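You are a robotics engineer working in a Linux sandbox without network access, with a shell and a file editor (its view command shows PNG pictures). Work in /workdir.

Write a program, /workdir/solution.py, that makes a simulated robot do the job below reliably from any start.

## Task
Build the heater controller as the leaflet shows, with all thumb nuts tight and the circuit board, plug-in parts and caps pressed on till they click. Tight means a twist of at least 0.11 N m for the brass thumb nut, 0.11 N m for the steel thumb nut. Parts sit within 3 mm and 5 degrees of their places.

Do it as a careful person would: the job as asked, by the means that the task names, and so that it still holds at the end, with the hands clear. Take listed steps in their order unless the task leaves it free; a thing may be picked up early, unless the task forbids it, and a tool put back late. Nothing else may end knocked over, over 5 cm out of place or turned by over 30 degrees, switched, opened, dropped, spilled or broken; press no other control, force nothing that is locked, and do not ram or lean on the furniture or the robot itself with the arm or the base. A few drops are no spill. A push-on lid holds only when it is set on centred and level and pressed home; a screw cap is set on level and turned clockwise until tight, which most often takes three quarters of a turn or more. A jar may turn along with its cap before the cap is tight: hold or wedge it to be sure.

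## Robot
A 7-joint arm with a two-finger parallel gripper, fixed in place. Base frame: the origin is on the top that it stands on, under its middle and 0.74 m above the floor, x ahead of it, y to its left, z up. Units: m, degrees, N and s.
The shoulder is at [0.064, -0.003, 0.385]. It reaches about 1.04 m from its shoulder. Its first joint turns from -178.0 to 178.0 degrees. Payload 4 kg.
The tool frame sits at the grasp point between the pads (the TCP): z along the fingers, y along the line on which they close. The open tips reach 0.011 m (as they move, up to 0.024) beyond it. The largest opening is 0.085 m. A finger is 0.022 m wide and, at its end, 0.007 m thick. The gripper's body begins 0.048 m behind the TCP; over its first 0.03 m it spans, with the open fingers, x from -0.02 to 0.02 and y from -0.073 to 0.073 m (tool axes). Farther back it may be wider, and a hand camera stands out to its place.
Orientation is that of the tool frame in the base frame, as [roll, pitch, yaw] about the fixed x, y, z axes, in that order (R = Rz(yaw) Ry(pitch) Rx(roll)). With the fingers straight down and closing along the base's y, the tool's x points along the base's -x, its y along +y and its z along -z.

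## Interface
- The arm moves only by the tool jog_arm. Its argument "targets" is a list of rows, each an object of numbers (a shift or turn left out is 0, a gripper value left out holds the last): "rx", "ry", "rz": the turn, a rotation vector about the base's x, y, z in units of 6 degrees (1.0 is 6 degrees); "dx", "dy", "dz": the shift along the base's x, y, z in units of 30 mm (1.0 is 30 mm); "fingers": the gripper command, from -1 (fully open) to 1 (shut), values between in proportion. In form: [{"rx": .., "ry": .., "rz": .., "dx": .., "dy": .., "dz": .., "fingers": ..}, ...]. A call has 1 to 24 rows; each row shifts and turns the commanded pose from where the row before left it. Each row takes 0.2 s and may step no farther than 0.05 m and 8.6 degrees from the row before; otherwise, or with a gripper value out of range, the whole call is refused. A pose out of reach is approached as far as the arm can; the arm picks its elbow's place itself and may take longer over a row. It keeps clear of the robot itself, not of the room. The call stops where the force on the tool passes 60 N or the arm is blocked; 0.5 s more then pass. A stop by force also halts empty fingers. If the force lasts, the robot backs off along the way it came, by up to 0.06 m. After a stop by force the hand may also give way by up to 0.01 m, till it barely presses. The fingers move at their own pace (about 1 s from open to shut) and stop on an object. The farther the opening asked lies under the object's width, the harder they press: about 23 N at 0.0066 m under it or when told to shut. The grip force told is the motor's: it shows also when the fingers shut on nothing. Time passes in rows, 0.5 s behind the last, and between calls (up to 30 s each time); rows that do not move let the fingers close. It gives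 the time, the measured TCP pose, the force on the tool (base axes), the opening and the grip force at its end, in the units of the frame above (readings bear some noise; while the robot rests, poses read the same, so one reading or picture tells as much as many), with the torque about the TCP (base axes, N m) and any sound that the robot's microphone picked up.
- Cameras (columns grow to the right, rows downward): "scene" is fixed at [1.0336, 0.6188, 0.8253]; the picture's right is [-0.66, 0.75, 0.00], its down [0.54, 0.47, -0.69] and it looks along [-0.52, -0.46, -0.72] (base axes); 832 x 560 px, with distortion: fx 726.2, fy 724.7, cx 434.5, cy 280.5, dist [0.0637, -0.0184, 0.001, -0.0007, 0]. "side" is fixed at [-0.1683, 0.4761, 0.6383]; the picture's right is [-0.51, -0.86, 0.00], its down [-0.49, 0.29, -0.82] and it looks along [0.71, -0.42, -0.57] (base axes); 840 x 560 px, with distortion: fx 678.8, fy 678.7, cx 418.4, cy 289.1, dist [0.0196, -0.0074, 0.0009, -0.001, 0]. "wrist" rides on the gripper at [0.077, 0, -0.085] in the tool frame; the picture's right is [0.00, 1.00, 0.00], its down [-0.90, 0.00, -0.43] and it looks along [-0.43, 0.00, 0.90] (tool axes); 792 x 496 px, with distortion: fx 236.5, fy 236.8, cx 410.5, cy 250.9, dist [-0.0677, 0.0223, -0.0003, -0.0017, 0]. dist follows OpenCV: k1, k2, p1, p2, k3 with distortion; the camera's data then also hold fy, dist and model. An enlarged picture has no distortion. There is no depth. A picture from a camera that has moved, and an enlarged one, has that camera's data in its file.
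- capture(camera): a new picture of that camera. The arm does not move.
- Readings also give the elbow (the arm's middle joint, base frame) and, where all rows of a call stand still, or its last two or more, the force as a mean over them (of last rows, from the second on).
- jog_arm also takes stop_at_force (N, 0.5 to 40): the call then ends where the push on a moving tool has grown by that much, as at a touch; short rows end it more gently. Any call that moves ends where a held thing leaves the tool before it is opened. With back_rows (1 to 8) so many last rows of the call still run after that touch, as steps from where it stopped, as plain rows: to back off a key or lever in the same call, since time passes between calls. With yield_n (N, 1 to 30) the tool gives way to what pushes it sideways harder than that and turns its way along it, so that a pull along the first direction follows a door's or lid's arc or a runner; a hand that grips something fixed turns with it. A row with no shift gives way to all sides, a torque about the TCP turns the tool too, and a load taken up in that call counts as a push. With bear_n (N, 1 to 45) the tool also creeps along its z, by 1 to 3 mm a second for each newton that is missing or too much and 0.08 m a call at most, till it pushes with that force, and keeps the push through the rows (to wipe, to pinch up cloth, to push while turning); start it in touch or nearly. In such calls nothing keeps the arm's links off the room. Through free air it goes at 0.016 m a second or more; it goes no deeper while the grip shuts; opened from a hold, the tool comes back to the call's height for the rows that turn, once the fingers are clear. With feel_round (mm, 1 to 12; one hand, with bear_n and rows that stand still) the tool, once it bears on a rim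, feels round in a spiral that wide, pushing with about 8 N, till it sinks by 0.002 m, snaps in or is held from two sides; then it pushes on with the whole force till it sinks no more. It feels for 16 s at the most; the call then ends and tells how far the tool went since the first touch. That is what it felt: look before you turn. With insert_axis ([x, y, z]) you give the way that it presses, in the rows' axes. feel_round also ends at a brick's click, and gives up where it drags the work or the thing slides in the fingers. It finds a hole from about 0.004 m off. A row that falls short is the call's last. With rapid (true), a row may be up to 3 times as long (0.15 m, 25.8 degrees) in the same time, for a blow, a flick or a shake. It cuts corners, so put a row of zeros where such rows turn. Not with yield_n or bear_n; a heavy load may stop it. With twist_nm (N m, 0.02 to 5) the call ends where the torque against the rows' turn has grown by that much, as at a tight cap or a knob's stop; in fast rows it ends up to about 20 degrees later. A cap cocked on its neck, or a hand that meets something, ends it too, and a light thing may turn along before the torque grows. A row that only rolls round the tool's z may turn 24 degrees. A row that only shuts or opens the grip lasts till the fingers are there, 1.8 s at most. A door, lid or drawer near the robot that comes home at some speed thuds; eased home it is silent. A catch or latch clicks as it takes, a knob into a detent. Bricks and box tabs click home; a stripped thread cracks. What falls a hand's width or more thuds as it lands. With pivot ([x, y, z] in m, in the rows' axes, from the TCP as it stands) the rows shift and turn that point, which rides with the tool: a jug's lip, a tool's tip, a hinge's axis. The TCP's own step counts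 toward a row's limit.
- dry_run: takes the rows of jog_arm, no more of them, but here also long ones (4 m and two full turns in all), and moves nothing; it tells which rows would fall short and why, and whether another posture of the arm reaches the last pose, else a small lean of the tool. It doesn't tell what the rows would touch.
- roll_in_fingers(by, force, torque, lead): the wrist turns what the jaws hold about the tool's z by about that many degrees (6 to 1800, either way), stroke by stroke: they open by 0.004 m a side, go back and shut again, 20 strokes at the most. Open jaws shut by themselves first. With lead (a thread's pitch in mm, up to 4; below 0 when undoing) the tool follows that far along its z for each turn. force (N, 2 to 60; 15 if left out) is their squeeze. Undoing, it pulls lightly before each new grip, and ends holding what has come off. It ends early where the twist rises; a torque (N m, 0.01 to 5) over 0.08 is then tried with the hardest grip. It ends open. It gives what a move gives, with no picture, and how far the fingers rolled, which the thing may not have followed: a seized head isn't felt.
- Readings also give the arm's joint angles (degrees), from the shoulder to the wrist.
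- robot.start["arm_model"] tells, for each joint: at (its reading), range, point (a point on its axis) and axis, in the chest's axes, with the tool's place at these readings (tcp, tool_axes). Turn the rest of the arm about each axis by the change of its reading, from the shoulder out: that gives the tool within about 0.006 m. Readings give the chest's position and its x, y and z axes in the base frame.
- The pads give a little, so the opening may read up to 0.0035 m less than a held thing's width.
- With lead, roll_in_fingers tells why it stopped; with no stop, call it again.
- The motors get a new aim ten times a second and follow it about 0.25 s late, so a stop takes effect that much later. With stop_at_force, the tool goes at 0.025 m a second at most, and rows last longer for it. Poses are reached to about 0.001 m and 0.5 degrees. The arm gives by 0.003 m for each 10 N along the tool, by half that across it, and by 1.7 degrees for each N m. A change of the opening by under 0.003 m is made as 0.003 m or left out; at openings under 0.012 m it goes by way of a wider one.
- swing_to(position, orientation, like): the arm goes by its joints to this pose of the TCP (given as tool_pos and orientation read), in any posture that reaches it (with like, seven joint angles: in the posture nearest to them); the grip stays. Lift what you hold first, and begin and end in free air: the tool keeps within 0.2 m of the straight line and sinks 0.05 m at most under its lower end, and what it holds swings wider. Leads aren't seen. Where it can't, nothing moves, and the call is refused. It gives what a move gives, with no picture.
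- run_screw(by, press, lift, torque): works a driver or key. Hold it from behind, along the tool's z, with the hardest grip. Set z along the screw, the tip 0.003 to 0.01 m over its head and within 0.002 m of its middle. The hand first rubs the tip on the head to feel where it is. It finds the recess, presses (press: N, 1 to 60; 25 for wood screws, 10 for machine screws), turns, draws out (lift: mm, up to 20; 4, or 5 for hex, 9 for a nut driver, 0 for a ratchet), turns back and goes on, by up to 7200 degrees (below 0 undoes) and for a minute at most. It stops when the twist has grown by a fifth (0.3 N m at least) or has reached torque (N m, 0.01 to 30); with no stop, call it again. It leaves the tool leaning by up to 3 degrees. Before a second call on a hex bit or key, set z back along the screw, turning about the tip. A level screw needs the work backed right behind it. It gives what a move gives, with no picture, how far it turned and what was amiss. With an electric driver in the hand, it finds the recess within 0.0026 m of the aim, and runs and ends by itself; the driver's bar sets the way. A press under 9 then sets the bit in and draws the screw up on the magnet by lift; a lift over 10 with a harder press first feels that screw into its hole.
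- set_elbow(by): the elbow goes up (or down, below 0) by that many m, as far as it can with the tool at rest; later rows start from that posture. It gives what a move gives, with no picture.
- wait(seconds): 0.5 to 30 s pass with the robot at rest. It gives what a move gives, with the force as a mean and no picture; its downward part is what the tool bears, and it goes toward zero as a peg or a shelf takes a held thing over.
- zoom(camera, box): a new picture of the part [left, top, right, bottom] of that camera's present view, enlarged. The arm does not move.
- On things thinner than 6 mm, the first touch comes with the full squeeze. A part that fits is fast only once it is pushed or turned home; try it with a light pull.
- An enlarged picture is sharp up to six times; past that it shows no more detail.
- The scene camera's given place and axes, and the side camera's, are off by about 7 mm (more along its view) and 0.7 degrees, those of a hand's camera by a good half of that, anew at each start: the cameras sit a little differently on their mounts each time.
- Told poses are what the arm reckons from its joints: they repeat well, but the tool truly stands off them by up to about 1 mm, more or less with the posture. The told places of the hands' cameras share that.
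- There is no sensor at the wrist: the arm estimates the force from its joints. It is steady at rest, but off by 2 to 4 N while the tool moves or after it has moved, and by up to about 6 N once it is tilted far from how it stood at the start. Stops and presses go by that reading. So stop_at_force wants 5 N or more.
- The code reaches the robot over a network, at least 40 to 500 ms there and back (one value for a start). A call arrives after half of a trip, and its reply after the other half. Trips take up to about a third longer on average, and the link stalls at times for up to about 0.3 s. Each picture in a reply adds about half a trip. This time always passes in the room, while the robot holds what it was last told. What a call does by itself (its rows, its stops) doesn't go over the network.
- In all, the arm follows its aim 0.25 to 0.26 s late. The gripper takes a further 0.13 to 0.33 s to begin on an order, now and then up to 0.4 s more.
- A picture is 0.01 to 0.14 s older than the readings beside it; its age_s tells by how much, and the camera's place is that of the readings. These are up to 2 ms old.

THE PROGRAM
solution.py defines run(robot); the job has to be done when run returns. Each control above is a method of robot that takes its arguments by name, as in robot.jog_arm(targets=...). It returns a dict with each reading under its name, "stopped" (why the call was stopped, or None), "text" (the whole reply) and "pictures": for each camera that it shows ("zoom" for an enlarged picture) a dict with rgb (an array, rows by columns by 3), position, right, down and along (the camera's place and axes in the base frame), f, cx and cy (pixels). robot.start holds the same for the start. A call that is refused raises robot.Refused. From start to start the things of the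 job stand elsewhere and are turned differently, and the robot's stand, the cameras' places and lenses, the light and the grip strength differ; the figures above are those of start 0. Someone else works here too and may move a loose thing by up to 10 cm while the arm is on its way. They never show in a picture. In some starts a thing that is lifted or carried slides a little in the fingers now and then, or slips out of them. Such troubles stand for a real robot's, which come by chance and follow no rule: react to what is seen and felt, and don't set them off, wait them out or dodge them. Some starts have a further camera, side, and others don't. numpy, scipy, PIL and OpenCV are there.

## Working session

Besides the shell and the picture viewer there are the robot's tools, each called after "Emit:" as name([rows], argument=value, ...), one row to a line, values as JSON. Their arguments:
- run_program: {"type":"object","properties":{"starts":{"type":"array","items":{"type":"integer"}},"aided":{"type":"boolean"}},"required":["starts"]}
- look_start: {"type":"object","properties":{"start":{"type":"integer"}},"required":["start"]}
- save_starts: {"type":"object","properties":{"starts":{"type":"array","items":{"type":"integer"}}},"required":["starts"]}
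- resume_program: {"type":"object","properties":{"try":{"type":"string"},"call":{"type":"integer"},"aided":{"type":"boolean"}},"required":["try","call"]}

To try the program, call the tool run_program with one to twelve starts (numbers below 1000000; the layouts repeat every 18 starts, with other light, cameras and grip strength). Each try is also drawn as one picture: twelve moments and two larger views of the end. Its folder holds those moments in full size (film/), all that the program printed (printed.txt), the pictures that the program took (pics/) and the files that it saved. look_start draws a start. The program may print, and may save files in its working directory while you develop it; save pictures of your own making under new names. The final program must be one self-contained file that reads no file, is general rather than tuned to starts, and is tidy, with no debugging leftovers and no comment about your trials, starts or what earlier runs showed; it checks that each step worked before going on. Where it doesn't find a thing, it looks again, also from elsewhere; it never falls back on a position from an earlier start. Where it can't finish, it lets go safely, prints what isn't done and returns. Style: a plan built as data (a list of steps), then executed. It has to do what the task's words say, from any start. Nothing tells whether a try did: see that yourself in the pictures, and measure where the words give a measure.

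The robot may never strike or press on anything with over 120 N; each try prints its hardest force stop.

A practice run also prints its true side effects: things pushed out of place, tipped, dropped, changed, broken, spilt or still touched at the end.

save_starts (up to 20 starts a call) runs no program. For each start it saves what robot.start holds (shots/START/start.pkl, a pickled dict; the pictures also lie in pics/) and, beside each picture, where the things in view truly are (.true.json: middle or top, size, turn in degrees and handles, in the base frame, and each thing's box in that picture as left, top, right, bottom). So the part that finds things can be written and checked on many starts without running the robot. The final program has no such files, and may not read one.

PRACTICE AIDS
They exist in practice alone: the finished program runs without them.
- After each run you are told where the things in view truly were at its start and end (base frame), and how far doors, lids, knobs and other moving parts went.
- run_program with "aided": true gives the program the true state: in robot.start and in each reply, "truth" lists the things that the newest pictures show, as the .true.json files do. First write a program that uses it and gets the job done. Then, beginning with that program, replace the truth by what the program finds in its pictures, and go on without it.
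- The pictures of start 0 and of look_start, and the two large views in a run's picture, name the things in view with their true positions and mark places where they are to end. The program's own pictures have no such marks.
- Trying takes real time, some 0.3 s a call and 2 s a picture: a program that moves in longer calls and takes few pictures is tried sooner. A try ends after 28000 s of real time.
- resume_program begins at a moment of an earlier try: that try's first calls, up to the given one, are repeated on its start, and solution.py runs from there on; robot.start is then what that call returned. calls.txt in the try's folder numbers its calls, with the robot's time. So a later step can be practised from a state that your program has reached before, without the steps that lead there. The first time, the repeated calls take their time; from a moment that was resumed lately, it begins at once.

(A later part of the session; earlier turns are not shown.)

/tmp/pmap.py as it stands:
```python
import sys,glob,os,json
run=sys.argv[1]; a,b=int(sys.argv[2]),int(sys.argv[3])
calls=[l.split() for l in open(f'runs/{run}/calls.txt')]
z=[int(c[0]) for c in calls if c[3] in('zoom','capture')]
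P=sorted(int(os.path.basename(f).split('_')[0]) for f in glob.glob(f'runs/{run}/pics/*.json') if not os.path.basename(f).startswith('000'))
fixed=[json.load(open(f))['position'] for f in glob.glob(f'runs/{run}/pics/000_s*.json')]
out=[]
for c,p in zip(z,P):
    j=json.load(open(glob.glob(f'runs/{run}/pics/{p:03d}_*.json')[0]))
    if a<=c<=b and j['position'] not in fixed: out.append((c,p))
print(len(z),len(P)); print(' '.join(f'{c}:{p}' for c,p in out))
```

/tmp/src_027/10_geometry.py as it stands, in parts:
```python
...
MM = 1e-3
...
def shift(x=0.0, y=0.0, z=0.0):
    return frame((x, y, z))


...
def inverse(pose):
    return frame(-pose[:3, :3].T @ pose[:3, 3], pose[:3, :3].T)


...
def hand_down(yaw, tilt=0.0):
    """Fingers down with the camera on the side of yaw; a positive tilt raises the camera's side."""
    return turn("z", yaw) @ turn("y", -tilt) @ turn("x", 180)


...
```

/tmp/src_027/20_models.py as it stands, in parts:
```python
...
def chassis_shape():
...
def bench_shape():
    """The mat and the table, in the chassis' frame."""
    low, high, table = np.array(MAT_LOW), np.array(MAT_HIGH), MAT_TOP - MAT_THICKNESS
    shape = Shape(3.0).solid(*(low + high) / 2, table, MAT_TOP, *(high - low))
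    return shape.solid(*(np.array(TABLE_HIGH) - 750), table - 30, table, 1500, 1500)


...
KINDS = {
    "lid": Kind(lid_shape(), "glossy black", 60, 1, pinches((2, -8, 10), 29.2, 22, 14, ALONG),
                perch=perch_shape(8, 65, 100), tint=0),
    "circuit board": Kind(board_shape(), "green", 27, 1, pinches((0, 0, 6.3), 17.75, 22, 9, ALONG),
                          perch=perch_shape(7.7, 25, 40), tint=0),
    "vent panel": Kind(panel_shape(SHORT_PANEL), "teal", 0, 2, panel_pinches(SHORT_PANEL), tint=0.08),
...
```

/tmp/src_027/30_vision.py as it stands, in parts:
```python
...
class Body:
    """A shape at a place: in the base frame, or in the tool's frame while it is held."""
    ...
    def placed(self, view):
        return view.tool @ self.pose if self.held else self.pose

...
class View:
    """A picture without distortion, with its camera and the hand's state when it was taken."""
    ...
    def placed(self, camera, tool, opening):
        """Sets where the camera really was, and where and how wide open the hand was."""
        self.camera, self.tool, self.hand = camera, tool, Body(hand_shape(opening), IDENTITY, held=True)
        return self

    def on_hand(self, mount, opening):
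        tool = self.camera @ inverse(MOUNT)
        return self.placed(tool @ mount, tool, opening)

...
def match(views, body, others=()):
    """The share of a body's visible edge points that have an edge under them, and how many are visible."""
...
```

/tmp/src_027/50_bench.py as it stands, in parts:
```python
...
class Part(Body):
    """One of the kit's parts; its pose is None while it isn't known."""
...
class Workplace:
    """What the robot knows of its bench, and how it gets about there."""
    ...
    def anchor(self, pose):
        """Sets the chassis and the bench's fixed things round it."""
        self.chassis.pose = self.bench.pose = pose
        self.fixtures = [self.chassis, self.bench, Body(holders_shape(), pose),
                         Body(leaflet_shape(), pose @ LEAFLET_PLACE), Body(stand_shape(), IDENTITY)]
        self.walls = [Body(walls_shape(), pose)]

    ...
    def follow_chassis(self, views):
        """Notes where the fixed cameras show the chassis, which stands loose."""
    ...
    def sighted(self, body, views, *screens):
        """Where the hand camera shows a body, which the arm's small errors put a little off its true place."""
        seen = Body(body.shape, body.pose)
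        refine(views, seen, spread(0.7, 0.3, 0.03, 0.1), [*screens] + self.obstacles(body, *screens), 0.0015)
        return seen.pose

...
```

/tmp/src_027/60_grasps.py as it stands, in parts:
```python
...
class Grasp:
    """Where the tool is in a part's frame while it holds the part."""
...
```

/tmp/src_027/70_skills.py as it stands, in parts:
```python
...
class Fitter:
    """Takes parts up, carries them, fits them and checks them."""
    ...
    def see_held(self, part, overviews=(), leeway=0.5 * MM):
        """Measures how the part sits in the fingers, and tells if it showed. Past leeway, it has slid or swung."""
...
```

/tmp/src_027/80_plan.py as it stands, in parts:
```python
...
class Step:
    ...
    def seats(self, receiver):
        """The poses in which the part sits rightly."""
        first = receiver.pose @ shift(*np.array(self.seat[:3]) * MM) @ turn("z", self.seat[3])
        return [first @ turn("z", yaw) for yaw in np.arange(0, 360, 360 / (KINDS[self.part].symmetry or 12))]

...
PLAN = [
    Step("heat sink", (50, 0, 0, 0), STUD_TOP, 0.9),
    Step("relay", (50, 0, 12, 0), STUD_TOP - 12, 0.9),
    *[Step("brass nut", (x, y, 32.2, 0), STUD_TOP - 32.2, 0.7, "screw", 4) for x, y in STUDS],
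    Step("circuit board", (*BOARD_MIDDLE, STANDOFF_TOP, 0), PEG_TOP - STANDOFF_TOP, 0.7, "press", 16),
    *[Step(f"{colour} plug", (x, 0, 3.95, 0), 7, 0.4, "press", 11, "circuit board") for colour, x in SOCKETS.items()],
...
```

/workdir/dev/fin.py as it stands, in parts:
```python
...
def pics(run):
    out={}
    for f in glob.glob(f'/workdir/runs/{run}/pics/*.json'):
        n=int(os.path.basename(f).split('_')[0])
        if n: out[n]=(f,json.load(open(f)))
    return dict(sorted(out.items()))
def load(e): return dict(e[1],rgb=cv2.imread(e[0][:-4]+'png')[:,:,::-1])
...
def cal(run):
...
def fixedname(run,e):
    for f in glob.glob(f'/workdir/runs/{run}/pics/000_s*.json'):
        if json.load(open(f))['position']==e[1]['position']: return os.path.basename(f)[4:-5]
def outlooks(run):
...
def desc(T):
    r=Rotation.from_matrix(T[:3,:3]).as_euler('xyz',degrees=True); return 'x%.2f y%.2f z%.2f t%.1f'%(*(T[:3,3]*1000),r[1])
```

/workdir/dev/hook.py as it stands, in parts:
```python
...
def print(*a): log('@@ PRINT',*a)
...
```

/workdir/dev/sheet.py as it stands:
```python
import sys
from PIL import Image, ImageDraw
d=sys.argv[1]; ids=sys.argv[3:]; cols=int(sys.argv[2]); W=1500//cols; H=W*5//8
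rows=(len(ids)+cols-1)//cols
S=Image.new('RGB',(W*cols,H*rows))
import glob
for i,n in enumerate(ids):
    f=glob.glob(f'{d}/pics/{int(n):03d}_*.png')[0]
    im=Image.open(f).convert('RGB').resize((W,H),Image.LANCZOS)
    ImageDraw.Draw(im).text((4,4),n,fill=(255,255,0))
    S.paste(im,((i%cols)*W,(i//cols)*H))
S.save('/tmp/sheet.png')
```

View /tmp/sheet.png

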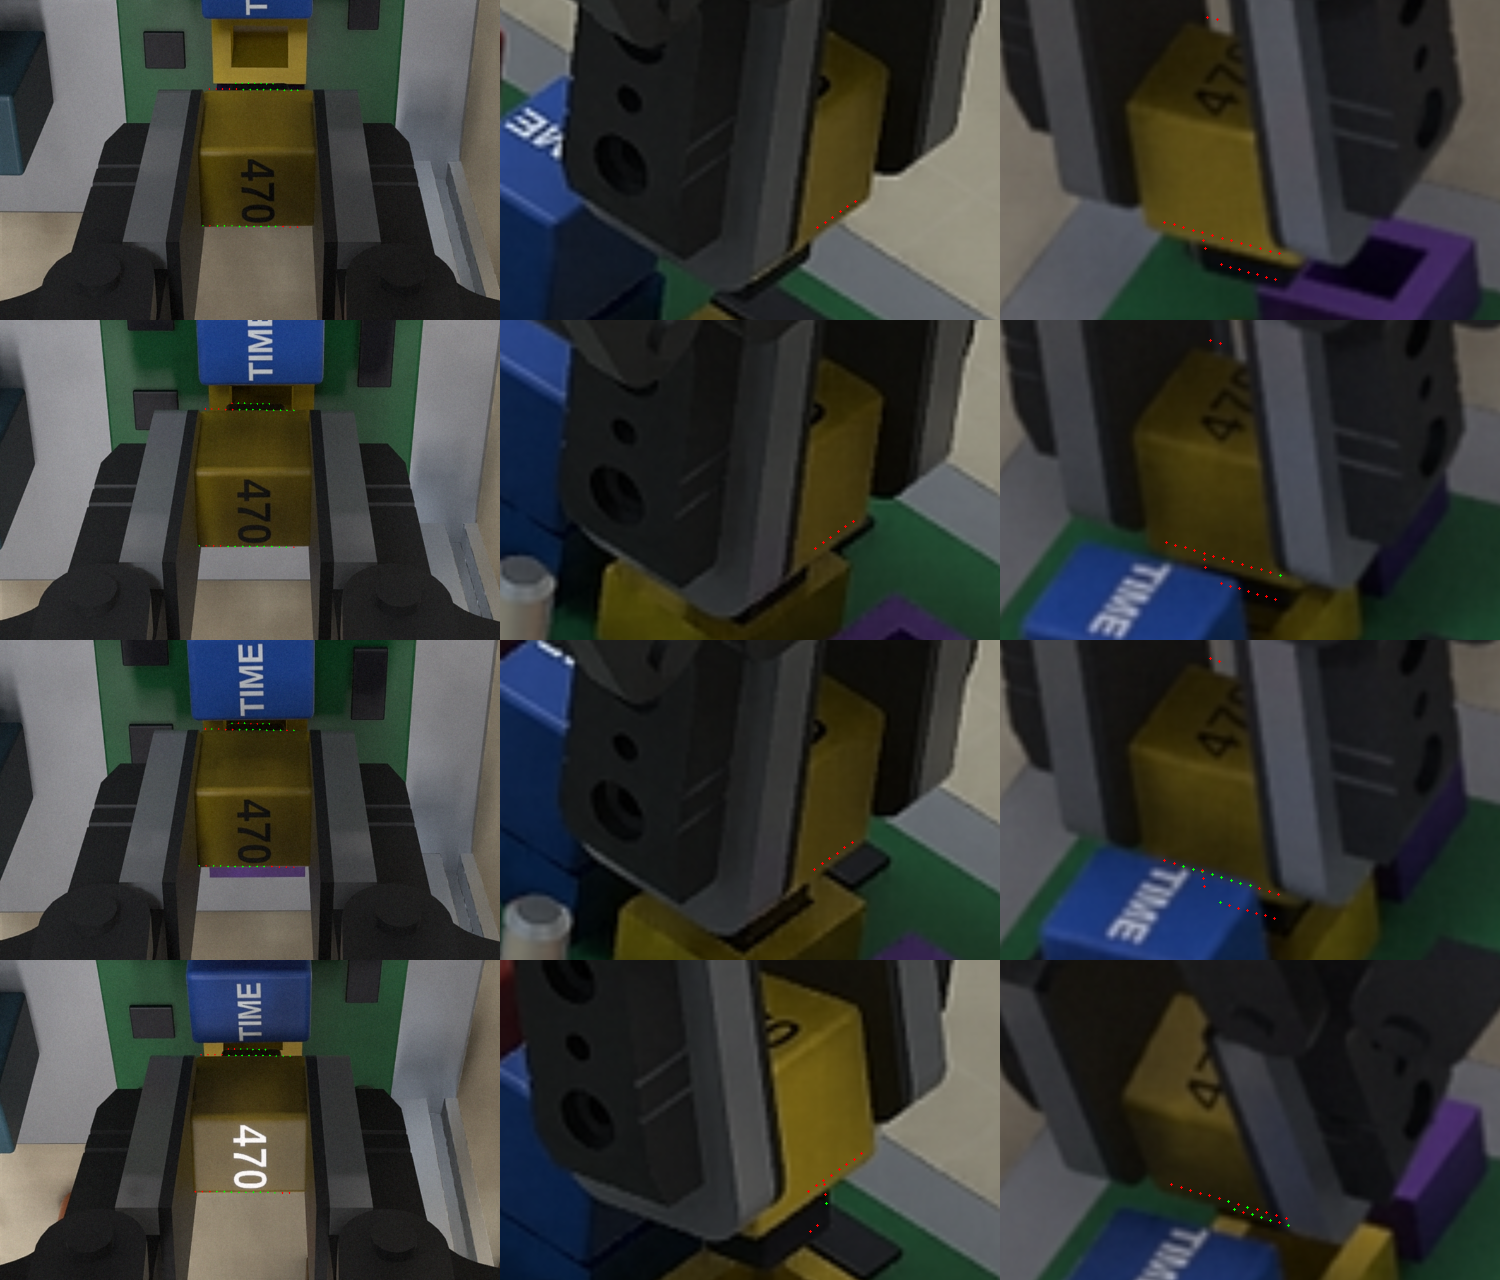

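```bash
cd /workdir; export OMP_NUM_THREADS=1 OPENBLAS_NUM_THREADS=1; cat >> dev/fin.py <<'E'
class Replay:
    """hand that hands out recorded pictures"""
    def __init__(s,run,width):
        s.run=run; s.ch,s.mount,_=cal(run); s.outlooks=outlooks(run); s.A=pics(run); s.width=width; s.n=None; s.tool=None
    def seek(s,n): s.n=n; s.tool=View(load(s.A[n])).on_hand(s.mount,s.width).tool
    def look(s,*a):
        v=View(load(s.A[s.n])).on_hand(s.mount,s.width); s.tool=v.tool; s.n+=1; return v
    def watch(s,*a):
        out=[]
        while s.n in s.A and fixedname(s.run,s.A[s.n]):
            out.append(View(load(s.A[s.n])).placed(s.outlooks[fixedname(s.run,s.A[s.n])],s.tool,s.width)); s.n+=1
        return out
def setup(run,upto,width):
    hand=Replay(run,width); place=Workplace.__new__(Workplace); place.hand=hand
    place.chassis,place.bench=Body(chassis_shape(),None),Body(bench_shape(),None)
    place.parts=[Part(KINDS[s.part].shape,None,name=s.part) for s in PLAN]; place.feet=[]; place.misses=[]; place.anchor(hand.ch)
    for s,p in list(zip(PLAN,place.parts))[:upto]:
        r=next((o for o in place.parts if o.name==s.onto),place.chassis); p.pose=s.seats(r)[0]; p.seated=True
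    f=Fitter.__new__(Fitter); f.place,f.hand=place,hand
    return hand,place,f
E
cat > dev/t_plug118.py <<'E'
exec(open('/workdir/dev/fin.py').read())
run='028_start118'
hand,place,f=setup(run,7,0.0172); ch=hand.ch; part=place.parts[7]; step=PLAN[7]; board=place.parts[4]
_refine=refine
def refine(views,body,sigma,others,miss):
    b=body.pose; s=_refine(views,body,sigma,others,miss)
    if body.held: print('      %s %.2f from %s to %s'%('own' if body is part else 'alt',s,desc(inverse(b)),desc(inverse(body.pose))),[('%.2f/%d'%match([v],body)) for v in views])
    return s
for first,seq in ((588,(592,597,602,607,612)),(704,(708,713,718,723,728))):
    part.pose,part.held=inverse(shift(-2.0*MM,0,30.3*MM)@hand_down(0,0)),True; f.grasp=Grasp(inverse(part.pose),0.0179)
    hand.seek(first); f.see_held(part,leeway=1.3*MM); print('lift',desc(f.grasp.pose))
    views=[]
    for count,n in enumerate(seq):
        hand.seek(n); views.append(hand.look()); ov=hand.watch()
        if count==0: place.follow_chassis(ov); print('chassis',desc(inverse(ch)@place.chassis.pose))
        seen=place.sighted(board,views,part)
        for v in ov: v.camera=seen@inverse(board.pose)@v.camera
        f.see_held(part,ov)
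        print(n,'seen',desc(inverse(board.pose)@seen),'grasp',desc(f.grasp.pose),'goal',desc(inverse(ch)@step.seats(Body(None,seen))[0]@f.grasp.pose))
E
python3 dev/t_plug118.py
```

```text
      own 0.79 from x-2.00 y0.00 z30.30 t0.0 to x-2.06 y0.19 z30.35 t-0.0 ['0.79/35']
      alt 0.77 from x-2.00 y0.00 z30.30 t0.0 to x-2.09 y0.06 z30.31 t-0.0 ['0.77/35']
      alt 0.79 from x-2.30 y-0.00 z30.30 t-1.0 to x-2.14 y0.06 z30.33 t-0.2 ['0.79/35']
      alt 0.63 from x-4.13 y-0.00 z28.57 t-5.0 to x-4.24 y0.03 z28.53 t-5.3 ['0.63/35']
      alt 0.75 from x-0.06 y0.00 z32.67 t1.0 to x0.11 y0.04 z32.65 t1.6 ['0.75/36']
lift x-2.06 y0.19 z30.35 t-0.0
chassis x-0.47 y0.05 z-0.00 t0.0
      own 0.83 from x-2.06 y0.19 z30.35 t-0.0 to x-1.82 y0.36 z30.54 t0.3 ['0.81/35', '0.40/7', '0.64/25']
      alt 0.81 from x-2.65 y0.20 z30.34 t-2.0 to x-2.00 y0.25 z30.46 t-0.2 ['0.81/35', '0.40/7', '0.61/25']
      alt 0.81 from x-1.76 y0.19 z30.35 t1.0 to x-1.89 y0.25 z30.42 t0.3 ['0.81/35', '0.40/7', '0.61/25']
      alt 0.81 from x-2.06 y0.19 z30.35 t-0.0 to x-1.92 y0.26 z30.44 t0.2 ['0.81/35', '0.40/7', '0.61/25']
      alt 0.81 from x-2.93 y0.20 z30.08 t-3.0 to x-2.32 y0.25 z30.25 t-0.8 ['0.81/35', '0.40/7', '0.61/25']
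592 seen x-0.38 y0.05 z0.54 t0.0 grasp x-1.82 y0.36 z30.54 t0.3 goal x-43.16 y-19.57 z43.33 t0.3
      own 0.66 from x-1.82 y0.36 z30.54 t0.3 to x-1.63 y0.43 z30.72 t0.3 ['0.79/35', '0.44/8', '0.27/25']
      alt 0.66 from x-2.11 y0.37 z30.54 t-0.7 to x-1.76 y0.39 z30.62 t0.1 ['0.79/35', '0.44/8', '0.27/25']
      alt 0.50 from x-3.27 y0.38 z30.23 t-4.7 to x-2.76 y0.38 z30.28 t-4.1 ['0.65/35', '0.53/11', '0.03/24']
      alt 0.66 from x-2.41 y0.37 z30.53 t-1.7 to x-1.78 y0.39 z30.64 t0.0 ['0.79/35', '0.44/8', '0.27/25']
      alt 0.66 from x-1.82 y0.36 z30.54 t0.3 to x-1.74 y0.39 z30.61 t0.2 ['0.79/35', '0.44/8', '0.27/25']
597 seen x-0.58 y-0.04 z0.32 t0.0 grasp x-1.63 y0.43 z30.72 t0.3 goal x-43.16 y-19.58 z43.28 t0.3
      own 0.60 from x-1.63 y0.43 z30.72 t0.3 to x-0.94 y0.71 z30.93 t2.8 ['0.75/40', '0.47/7', '0.15/25']
      alt 0.58 from x-1.93 y0.44 z30.72 t-0.7 to x-1.79 y0.45 z30.70 t-0.2 ['0.79/35', '0.31/8', '0.15/25']
      alt 0.49 from x-2.79 y0.45 z30.43 t-3.7 to x-2.73 y0.45 z30.36 t-4.1 ['0.60/35', '0.53/11', '0.06/24']
      alt 0.59 from x-2.22 y0.44 z30.71 t-1.7 to x-1.83 y0.45 z30.70 t-0.3 ['0.79/35', '0.38/8', '0.15/25']
      alt 0.49 from x-3.08 y0.45 z30.41 t-4.7 to x-2.75 y0.45 z30.36 t-4.2 ['0.60/35', '0.53/11', '0.06/24']
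602 seen x-0.53 y-0.05 z0.40 t-0.0 grasp x-0.94 y0.71 z30.93 t2.8 goal x-42.43 y-19.32 z43.58 t2.8
      own 0.54 from x-0.94 y0.71 z30.93 t2.8 to x-1.42 y1.68 z30.79 t1.1 ['0.80/57', '0.06/9', '0.03/26']
      alt 0.42 from x-3.96 y0.73 z29.22 t-5.2 to x-3.60 y0.74 z29.30 t-4.9 ['0.66/39', '0.12/9', '0.03/25']
      alt 0.53 from x7.25 y0.62 z33.06 t18.8 to x7.32 y1.06 z33.12 t18.9 ['0.74/61', '0.00/11', '0.17/28']
      alt 0.55 from x6.58 y0.64 z33.36 t16.8 to x6.66 y1.07 z33.43 t16.7 ['0.72/60', '0.11/11', '0.22/28']
      alt 0.42 from x-3.69 y0.72 z29.25 t-4.2 to x-3.59 y0.74 z29.29 t-4.8 ['0.66/39', '0.12/9', '0.03/25']
607 seen x-0.34 y-0.09 z0.58 t-0.0 grasp x6.66 y1.07 z33.43 t16.7 goal x-34.63 y-18.98 z46.25 t16.7
      own 0.63 from x6.66 y1.07 z33.43 t16.7 to x4.84 y1.64 z33.82 t11.5 ['0.84/61', '0.00/23']
      alt 0.76 from x-2.49 y1.12 z30.05 t-1.3 to x-2.36 y1.05 z29.99 t-0.4 ['0.75/53', '0.52/15']
      alt 0.78 from x-2.04 y1.12 z30.19 t0.7 to x-2.23 y1.03 z30.05 t-0.1 ['0.75/52', '0.59/14']
      alt 0.58 from x-4.10 y1.11 z28.85 t-5.3 to x-3.79 y1.13 z28.96 t-4.8 ['0.67/55', '0.17/16']
      alt 0.57 from x-3.69 y1.11 z29.05 t-3.3 to x-3.24 y1.15 z29.21 t-2.0 ['0.67/56', '0.09/15']
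612 seen x-0.27 y-0.07 z0.66 t-0.0 grasp x-2.23 y1.03 z30.05 t-0.1 goal x-43.46 y-19.02 z42.96 t-0.1
      own 0.79 from x-2.00 y0.00 z30.30 t0.0 to x-2.20 y0.14 z30.26 t0.5 ['0.79/35']
      alt 0.79 from x-2.80 y-0.00 z29.50 t0.0 to x-2.92 y0.04 z29.50 t-0.1 ['0.79/35']
      alt 0.79 from x-3.08 y-0.00 z29.48 t-1.0 to x-2.95 y0.03 z29.51 t-0.2 ['0.79/35']
      alt 0.77 from x-1.69 y0.00 z30.80 t1.0 to x-1.70 y0.04 z30.77 t1.0 ['0.77/35']
      alt 0.65 from x-5.12 y-0.00 z26.96 t-3.0 to x-5.22 y0.05 z26.95 t-3.4 ['0.65/38']
lift x-2.20 y0.14 z30.26 t0.5
chassis x-0.06 y0.01 z-0.01 t0.0
      own 0.76 from x-2.20 y0.14 z30.26 t0.5 to x-2.17 y0.25 z30.13 t1.1 ['0.81/35', '0.00/6', '0.65/26']
      alt 0.55 from x-4.35 y0.14 z28.55 t-4.5 to x-3.86 y0.18 z28.71 t-2.2 ['0.79/35', '0.00/5', '0.21/26']
      alt 0.84 from x-2.72 y0.14 z29.47 t1.5 to x-2.71 y0.17 z29.52 t0.7 ['0.81/35', '0.38/5', '0.65/26']
      alt 0.82 from x-3.01 y0.14 z29.47 t0.5 to x-2.74 y0.17 z29.54 t0.5 ['0.81/35', '0.38/5', '0.62/26']
      alt 0.58 from x-2.44 y0.13 z29.48 t2.5 to x-2.31 y0.17 z29.57 t3.0 ['0.51/37', '0.00/5', '0.63/27']
708 seen x-0.51 y0.07 z0.61 t0.0 grasp x-2.71 y0.17 z29.52 t0.7 goal x-43.73 y-19.87 z42.38 t0.7
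      own 0.63 from x-2.71 y0.17 z29.52 t0.7 to x-2.39 y0.21 z29.76 t1.5 ['0.77/36', '0.38/5', '0.24/26']
      alt 0.65 from x-3.01 y0.17 z29.52 t-0.3 to x-2.71 y0.18 z29.61 t0.5 ['0.81/35', '0.38/5', '0.24/26']
      alt 0.63 from x-3.31 y0.17 z29.52 t-1.3 to x-2.95 y0.18 z29.55 t-0.4 ['0.77/35', '0.38/5', '0.24/25']
      alt 0.61 from x-3.59 y0.17 z29.26 t-2.3 to x-3.22 y0.19 z29.34 t-1.0 ['0.77/35', '0.38/5', '0.21/26']
      alt 0.64 from x-2.71 y0.17 z29.52 t0.7 to x-2.56 y0.18 z29.63 t1.2 ['0.79/35', '0.38/5', '0.24/26']
713 seen x-0.45 y0.07 z0.68 t-0.0 grasp x-2.39 y0.21 z29.76 t1.5 goal x-43.36 y-19.83 z42.68 t1.5
      own 0.84 from x-2.39 y0.21 z29.76 t1.5 to x-2.82 y0.94 z29.53 t0.0 ['0.83/55', '0.43/6']
      alt 0.80 from x-2.97 y0.21 z29.51 t-0.5 to x-2.88 y0.23 z29.49 t-0.1 ['0.77/35', '0.43/6']
      alt 0.80 from x-2.68 y0.21 z29.51 t0.5 to x-2.88 y0.23 z29.47 t-0.0 ['0.77/35', '0.43/6']
      alt 0.80 from x-3.26 y0.21 z29.51 t-1.5 to x-2.90 y0.23 z29.51 t-0.2 ['0.77/35', '0.43/6']
      alt 0.80 from x-2.39 y0.21 z29.51 t1.5 to x-2.86 y0.23 z29.45 t0.1 ['0.77/35', '0.43/6']
718 seen x-0.48 y0.02 z0.64 t-0.0 grasp x-2.82 y0.94 z29.53 t0.0 goal x-43.82 y-19.13 z42.42 t0.0
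      own 0.61 from x-2.82 y0.94 z29.53 t0.0 to x-2.75 y0.98 z29.56 t0.2 ['0.55/58', '0.58/16', '0.10/2']
      alt 0.48 from x-16.48 y1.08 z34.35 t-22.0 to x-16.20 y1.26 z34.51 t-21.6 ['0.78/43', '0.35/44', '0.05/29']
      alt 0.38 from x-11.15 y1.11 z37.41 t-8.0 to x-11.94 y1.36 z37.22 t-8.8 ['0.57/68', '0.18/43', '0.13/30']
      alt 0.40 from x-10.82 y1.11 z37.76 t-7.0 to x-11.72 y1.40 z37.49 t-8.4 ['0.58/68', '0.19/44', '0.16/30']
      alt 0.36 from x-10.53 y1.12 z38.10 t-6.0 to x-11.47 y1.39 z37.75 t-7.9 ['0.57/67', '0.11/45', '0.13/30']
723 seen x-0.46 y0.09 z0.69 t-0.0 grasp x-2.75 y0.98 z29.56 t0.2 goal x-43.72 y-19.03 z42.50 t0.2
      own 0.86 from x-2.75 y0.98 z29.56 t0.2 to x-2.03 y1.54 z29.88 t2.9 ['0.87/59', '0.41/9']
      alt 0.64 from x4.33 y1.02 z34.24 t10.2 to x4.18 y1.05 z34.34 t8.9 ['0.69/62', '0.27/14']
      alt 0.71 from x3.96 y1.03 z34.36 t9.2 to x4.15 y1.04 z34.39 t8.8 ['0.70/62', '0.50/14']
      alt 0.77 from x1.84 y1.02 z33.18 t6.2 to x1.91 y1.19 z33.09 t6.6 ['0.88/60', '0.05/11']
      alt 0.77 from x2.20 y1.01 z33.10 t7.2 to x1.93 y1.20 z33.04 t6.7 ['0.88/60', '0.05/11']
728 seen x-0.48 y0.05 z0.66 t-0.0 grasp x-2.03 y1.54 z29.88 t2.9 goal x-43.02 y-18.51 z42.79 t2.9
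```

```bash
cd /workdir; python3 /tmp/pmap.py 028_start118 850 1130
```

```text
610 610
853:906 859:912 861:915 865:919 870:924 875:929 878:932 880:934 883:937 885:939 888:942 890:944 893:947 898:952 901:955 906:960 908:962 912:966 917:971 920:974 923:977 925:979 928:982 930:984 933:987 935:989 938:993 943:998 946:1001 955:1010 957:1012 963:1018 965:1020 969:1024 974:1029 978:1033 981:1036 983:1038 986:1041 988:1043 991:1046 996:1051 999:1054 1004:1059 1006:1061 1010:1066 1015:1071 1020:1076 1023:1079 1025:1081 1028:1084 1030:1086 1033:1089 1035:1091 1038:1094 1043:1099 1045:1101 1051:1107 1053:1109 1057:1113 1062:1118 1065:1121 1068:1124 1070:1126 1073:1129 1075:1131 1078:1134 1080:1136 1083:1139 1085:1141 1088:1144 1093:1149 1096:1152 1105:1161 1107:1164 1113:1170 1115:1172 1118:1175 1123:1180 1127:1184 1130:1187
```

```bash
cd /workdir; python3 dev/sheet.py runs/028_start118 5 971 974 977 982 987 993 998 1001 1010 1012 1018 1024 1029 1036 1046 1051 1054 1071 1076 1079 1084 1089 1094 1099 1101 1107 1113 1118 1124 1129 1134 1139 1144 1149 1152 1161 1164 1170 1175 1180
```

```text
(no output)
```

View /tmp/sheet.png

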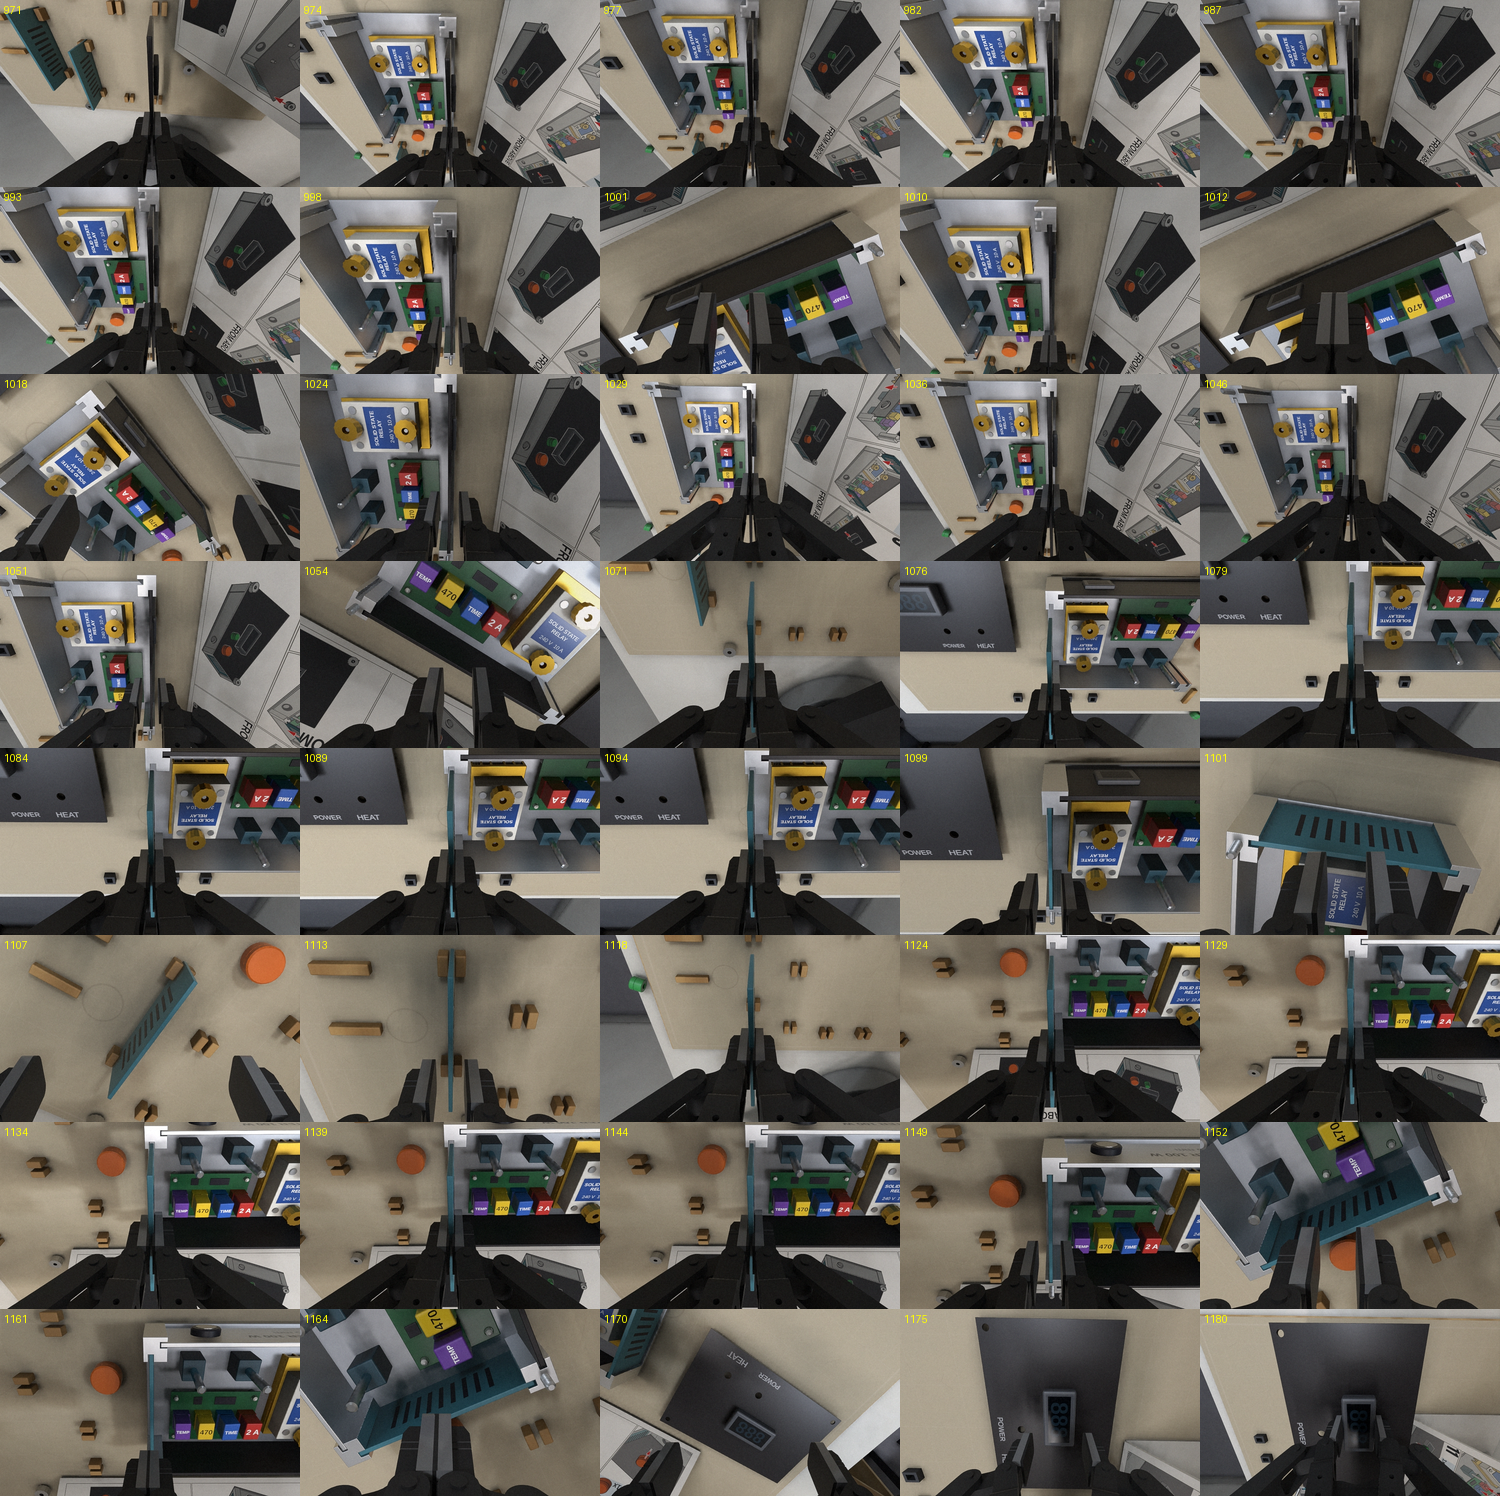

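```bash
cd /workdir; export OMP_NUM_THREADS=1 OPENBLAS_NUM_THREADS=1; ls runs/027_start108 | sed 's/[0-9]\+/N/g' | sort | uniq -c; cat dev/hook.py | head -120; cat dev/x_cap.py; df -h /workdir | tail -1
```

```text
      1 calls.txt
      1 film
      1 film.png
      1 log.txt
      1 pics
      1 printed.txt
     18 sN.pkl
      1 solution.py
    430 vN.pkl

# ======== DEV HOOKS
import warnings; warnings.simplefilter('ignore')
import sys, builtins, pickle, time as _time, traceback
_LOG=open('log.txt','w'); _T0=_time.time(); VIEWS=[]
def log(*a): builtins.print(*a,file=_LOG,flush=True)
def fmt(p): return f"[{p[0,3]*1e3:.2f} {p[1,3]*1e3:.2f} {p[2,3]*1e3:.2f} | {' '.join('%.2f'%x for x in Rotation.from_matrix(p[:3,:3]).as_euler('xyz',degrees=True))}]"
def fd(e): return f"[{' '.join('%.2f'%x for x in e[:3]*1e3)} | {' '.join('%.2f'%x for x in np.degrees(e[3:]))}]"
NC=[0]; WP=[None]
STATE=None; CAP=4000
class Spy:
    def __init__(s,r):
        s._r=r; s.start=r.start; s.Refused=r.Refused
        if STATE:
            s.start=dict(STATE['start'],**{k:v for k,v in r.start.items() if k!='pictures'}); NC[0]=STATE['call']
            for q in s.start['pictures'].values(): q['rgb']=np.zeros(q['rgb'],np.uint8)
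    def __getattr__(s,n):
        def f(**k):
            if _time.time()-_T0>CAP: raise SystemError('dev time cap')
            try: r=getattr(s._r,n)(**k)
            except s._r.Refused as e:
                NC[0]+=1; log(f'#{NC[0]} {n} REFUSED {e} {k}'); raise
            NC[0]+=1
            if n in('zoom','capture'):
                p=dict(list(r['pictures'].values())[0]); p.update(tool=WP[0].hand.tool,width=WP[0].hand.width,mount=WP[0].hand.mount if WP[0] else None,outlook=WP[0].hand.outlooks.get(k['camera']))
                log(f'#{NC[0]} {n} {k["camera"]}')
                if SAVE:
                    q=dict(p); q['rgb']=None; pickle.dump(q,open(f'v{NC[0]:04d}.pkl','wb'))
                return r
            a={x:y for x,y in k.items() if x not in('targets','position','orientation','like')}
            if 'targets' in k:
                t=k['targets']; a['n']=len(t); a['d']=[round(sum(x.get(c,0) for x in t)*30,2) for c in('dx','dy','dz')]
                if 'fingers' in t[-1]: a['w']=round((1-t[-1]['fingers'])*42.5,1)
            if 'like' in k: a['err']=round(float(np.abs(np.array(k['like'])-r['joint angles']).max()),1)
            T=frame(r['tool_pos'],Rotation.from_euler('xyz',r['orientation'],degrees=True).as_matrix())
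            if WP[0] is not None and WP[0].bench.pose is not None: T=inverse(WP[0].bench.pose)@T
            std=('clock','tool_pos','orientation','ft_force','mean force','moment','width','gripper_force','joint angles','elbow','stopped','text','pictures','truth','chest position','chest axes',"joints allow a turn about the tool's z of")
            ex={x:y for x,y in r.items() if x not in std and not x.startswith('stopped')}
            log(f"#{NC[0]} t={r['clock']:.0f}/{_time.time()-_T0:.0f} {n} {a} -> [{' '.join('%.1f'%x for x in T[:3,3]*1e3)}] F={r['ft_force']} w={r['width']*1e3:.1f} g={r['gripper_force']} {(r['stopped'] or '').replace('the force on the tool changed by as much as was asked','TOUCH').split('; the commanded')[0]} {ex or ''}"+(f" M={r['moment']}" if n=='roll_in_fingers' or 'twist_nm' in k else ''))
            if TEXT: log('   '+r['text'].replace('\n',' ; '))
            return r
        return f
SAVE=True; TEXT=False
_refine=refine
def refine(views,body,sigma,others,miss):
    p0=body.pose; r=_refine(views,body,sigma,others,miss)
    if sys._getframe(1).f_code.co_name not in('best_fit','find_panels','see_held','<listcomp>','check','find_fallen','settle','find_mark'):
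        log(f'   fit[{sys._getframe(1).f_code.co_name}] {getattr(body,"name","body")} {r:.2f} moved {fd(difference(body.pose,p0))} at {fmt(body.pose if body.held else inverse(WP[0].bench.pose)@body.pose)}')
    return r
def traced(cls,name,show=None):
    f=getattr(cls,name)
    def g(self,*a,**k):
        t=_time.time(); who=next((x.name for x in a if isinstance(x,Part)),'')
        try: r=f(self,*a,**k)
        except Exception as e: log(f'== {name} {who} RAISED {type(e).__name__} {e}'); raise
        if not (name=='best_grasp' and 'on_end' in (sys._getframe(1).f_code.co_name,sys._getframe(2).f_code.co_name)): log(f'== {name} {who} {_time.time()-t:.0f}s',show(self,r,*a) if show else '')
        return r
    setattr(cls,name,g)
def pp(p): return 'None' if p.pose is None else fmt(p.pose if p.held else inverse(WP[0].bench.pose)@p.pose)
traced(Workplace,'inspect',lambda s,r,p:f'{r} {p.score:.2f} {pp(p)} lean {lean(p.pose):.0f} or {p.oriented}')
traced(Workplace,'survey',lambda s,r:''.join(f'\n     {p.name} {pp(p)}' for p in s.parts))
traced(Planner,'best_grasp',lambda s,r,*a:f'cost {r[0]:.1f}'+(f' tilt {r[1].tilt:.0f} w {r[1].width*1e3:.1f} open {r[2].opening*1e3:.1f} gcost {r[1].cost:.1f} {fmt(r[1].pose)}' if r[1] else ''))
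def save_state(w,tag):
    pickle.dump(dict(chassis=w.chassis.pose,bench=w.bench.pose,mount=w.hand.mount,outlooks=w.hand.outlooks,gains=w.gains,feet=[(f.shape.solids,f.shape.edges,f.pose) for f in w.fixtures[5:]],parts=[(p.pose,p.held,p.seated,p.score) for p in w.parts],start={k:(v if k!='pictures' else {n:dict(q,rgb=q['rgb'].shape) for n,q in v.items()}) for k,v in w.hand.robot.start.items()}),open(f's{NC[0]:04d}.pkl','wb'))
    log('#### STATE',NC[0],tag)
def load_state(w,d):
    w.anchor(d.get('bench',d['chassis'])); w.chassis.pose=d['chassis']; w.hand.mount=d['mount']; w.hand.outlooks=d['outlooks']; w.gains=d['gains']
    for so,ed,p in d['feet']: sh=Shape(3); sh.solids,sh.edges=so,ed; w.fixtures.append(Body(sh,p)); w.feet+=w.fixtures[-1:]*(len(so)==4)
    for p,q in zip(w.parts,d['parts']): p.pose,p.held,p.seated,p.score=q


def tr_step():
    f=Fitter.fit_part
    def g(self,part,step):
        save_state(self.place,'begin '+part.name); t=_time.time()
        r=f(self,part,step); log('@@ DONE' if r else '@@ FAILED',part.name,pp(part),f'{_time.time()-t:.0f}s'); return r
    Fitter.fit_part=g
    rc=Fitter.recover
    def rr(self,part,*a,**k):
        log('@@ TROUBLE',part.name,sys.exc_info()[1]); return rc(self,part,*a,**k)
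    Fitter.recover=rr
tr_step()
_sc=sight_chassis
def sight_chassis(views,ch,reach):
    r=_sc(views,ch,reach)
    if reach>0.03: log(f'== fixed camera {r[0]:.2f}',fd(difference(r[1],ch.pose)))
    return r
traced(Fitter,'drag'); traced(Fitter,'make_room',lambda s,r,p:f'{r} {fmt(inverse(WP[0].bench.pose)@WP[0].chassis.pose)}'); traced(Planner,'way_out',lambda s,r,p,g:'None' if r is None else f'{fmt(inverse(WP[0].bench.pose)@r[0])} pull {np.round(r[2]@WP[0].bench.pose[:3,:3]*1e3)}'); traced(Planner,'on_end',lambda s,r,*a:' '.join('%.0f'%c for c,_ in r)); traced(Workplace,'sifted',lambda s,r,v,k,f:' '.join(fmt(inverse(WP[0].bench.pose)@p) for p in r[:3]))
traced(Fitter,'set_down',lambda s,r,p,a:fmt(inverse(WP[0].bench.pose)@a.place)); traced(Fitter,'take'); traced(Fitter,'align',lambda s,r,p,st,rc,a:'seat '+fmt(inverse(WP[0].bench.pose)@a.place)+' tool_z_at_seat %.1f'%((inverse(WP[0].bench.pose)@a.place@s.grasp.pose)[2,3]*1e3)); traced(Fitter,'check',lambda s,r,p,*a:f'{r} {p.score:.2f} '+fmt(inverse(WP[0].chassis.pose)@p.pose)); traced(Fitter,'see_held',lambda s,r,p,*a:f'{p.score:.2f} '+fmt(p.pose))
def print(*a): log('@@ PRINT',*a)
_Workplace=Workplace
def Workplace(robot,names):
    w=_Workplace(Spy(robot),names); WP[0]=w
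    if STATE:
        load_state(w,STATE); w.find_chassis=w.calibrate=w.survey=lambda:None
    return w
_run=run
def run(robot):
    try: _run(robot)
    except Exception: log('@@ CRASH',traceback.format_exc()); builtins.print('CRASH')
    builtins.print('seated',sum(p.seated for p in WP[0].parts),'troubles',sum('@@ TROUBLE' in l for l in open('log.txt')))
CAP=6500
/dev/vda        252G   23G   59G  29% /
```

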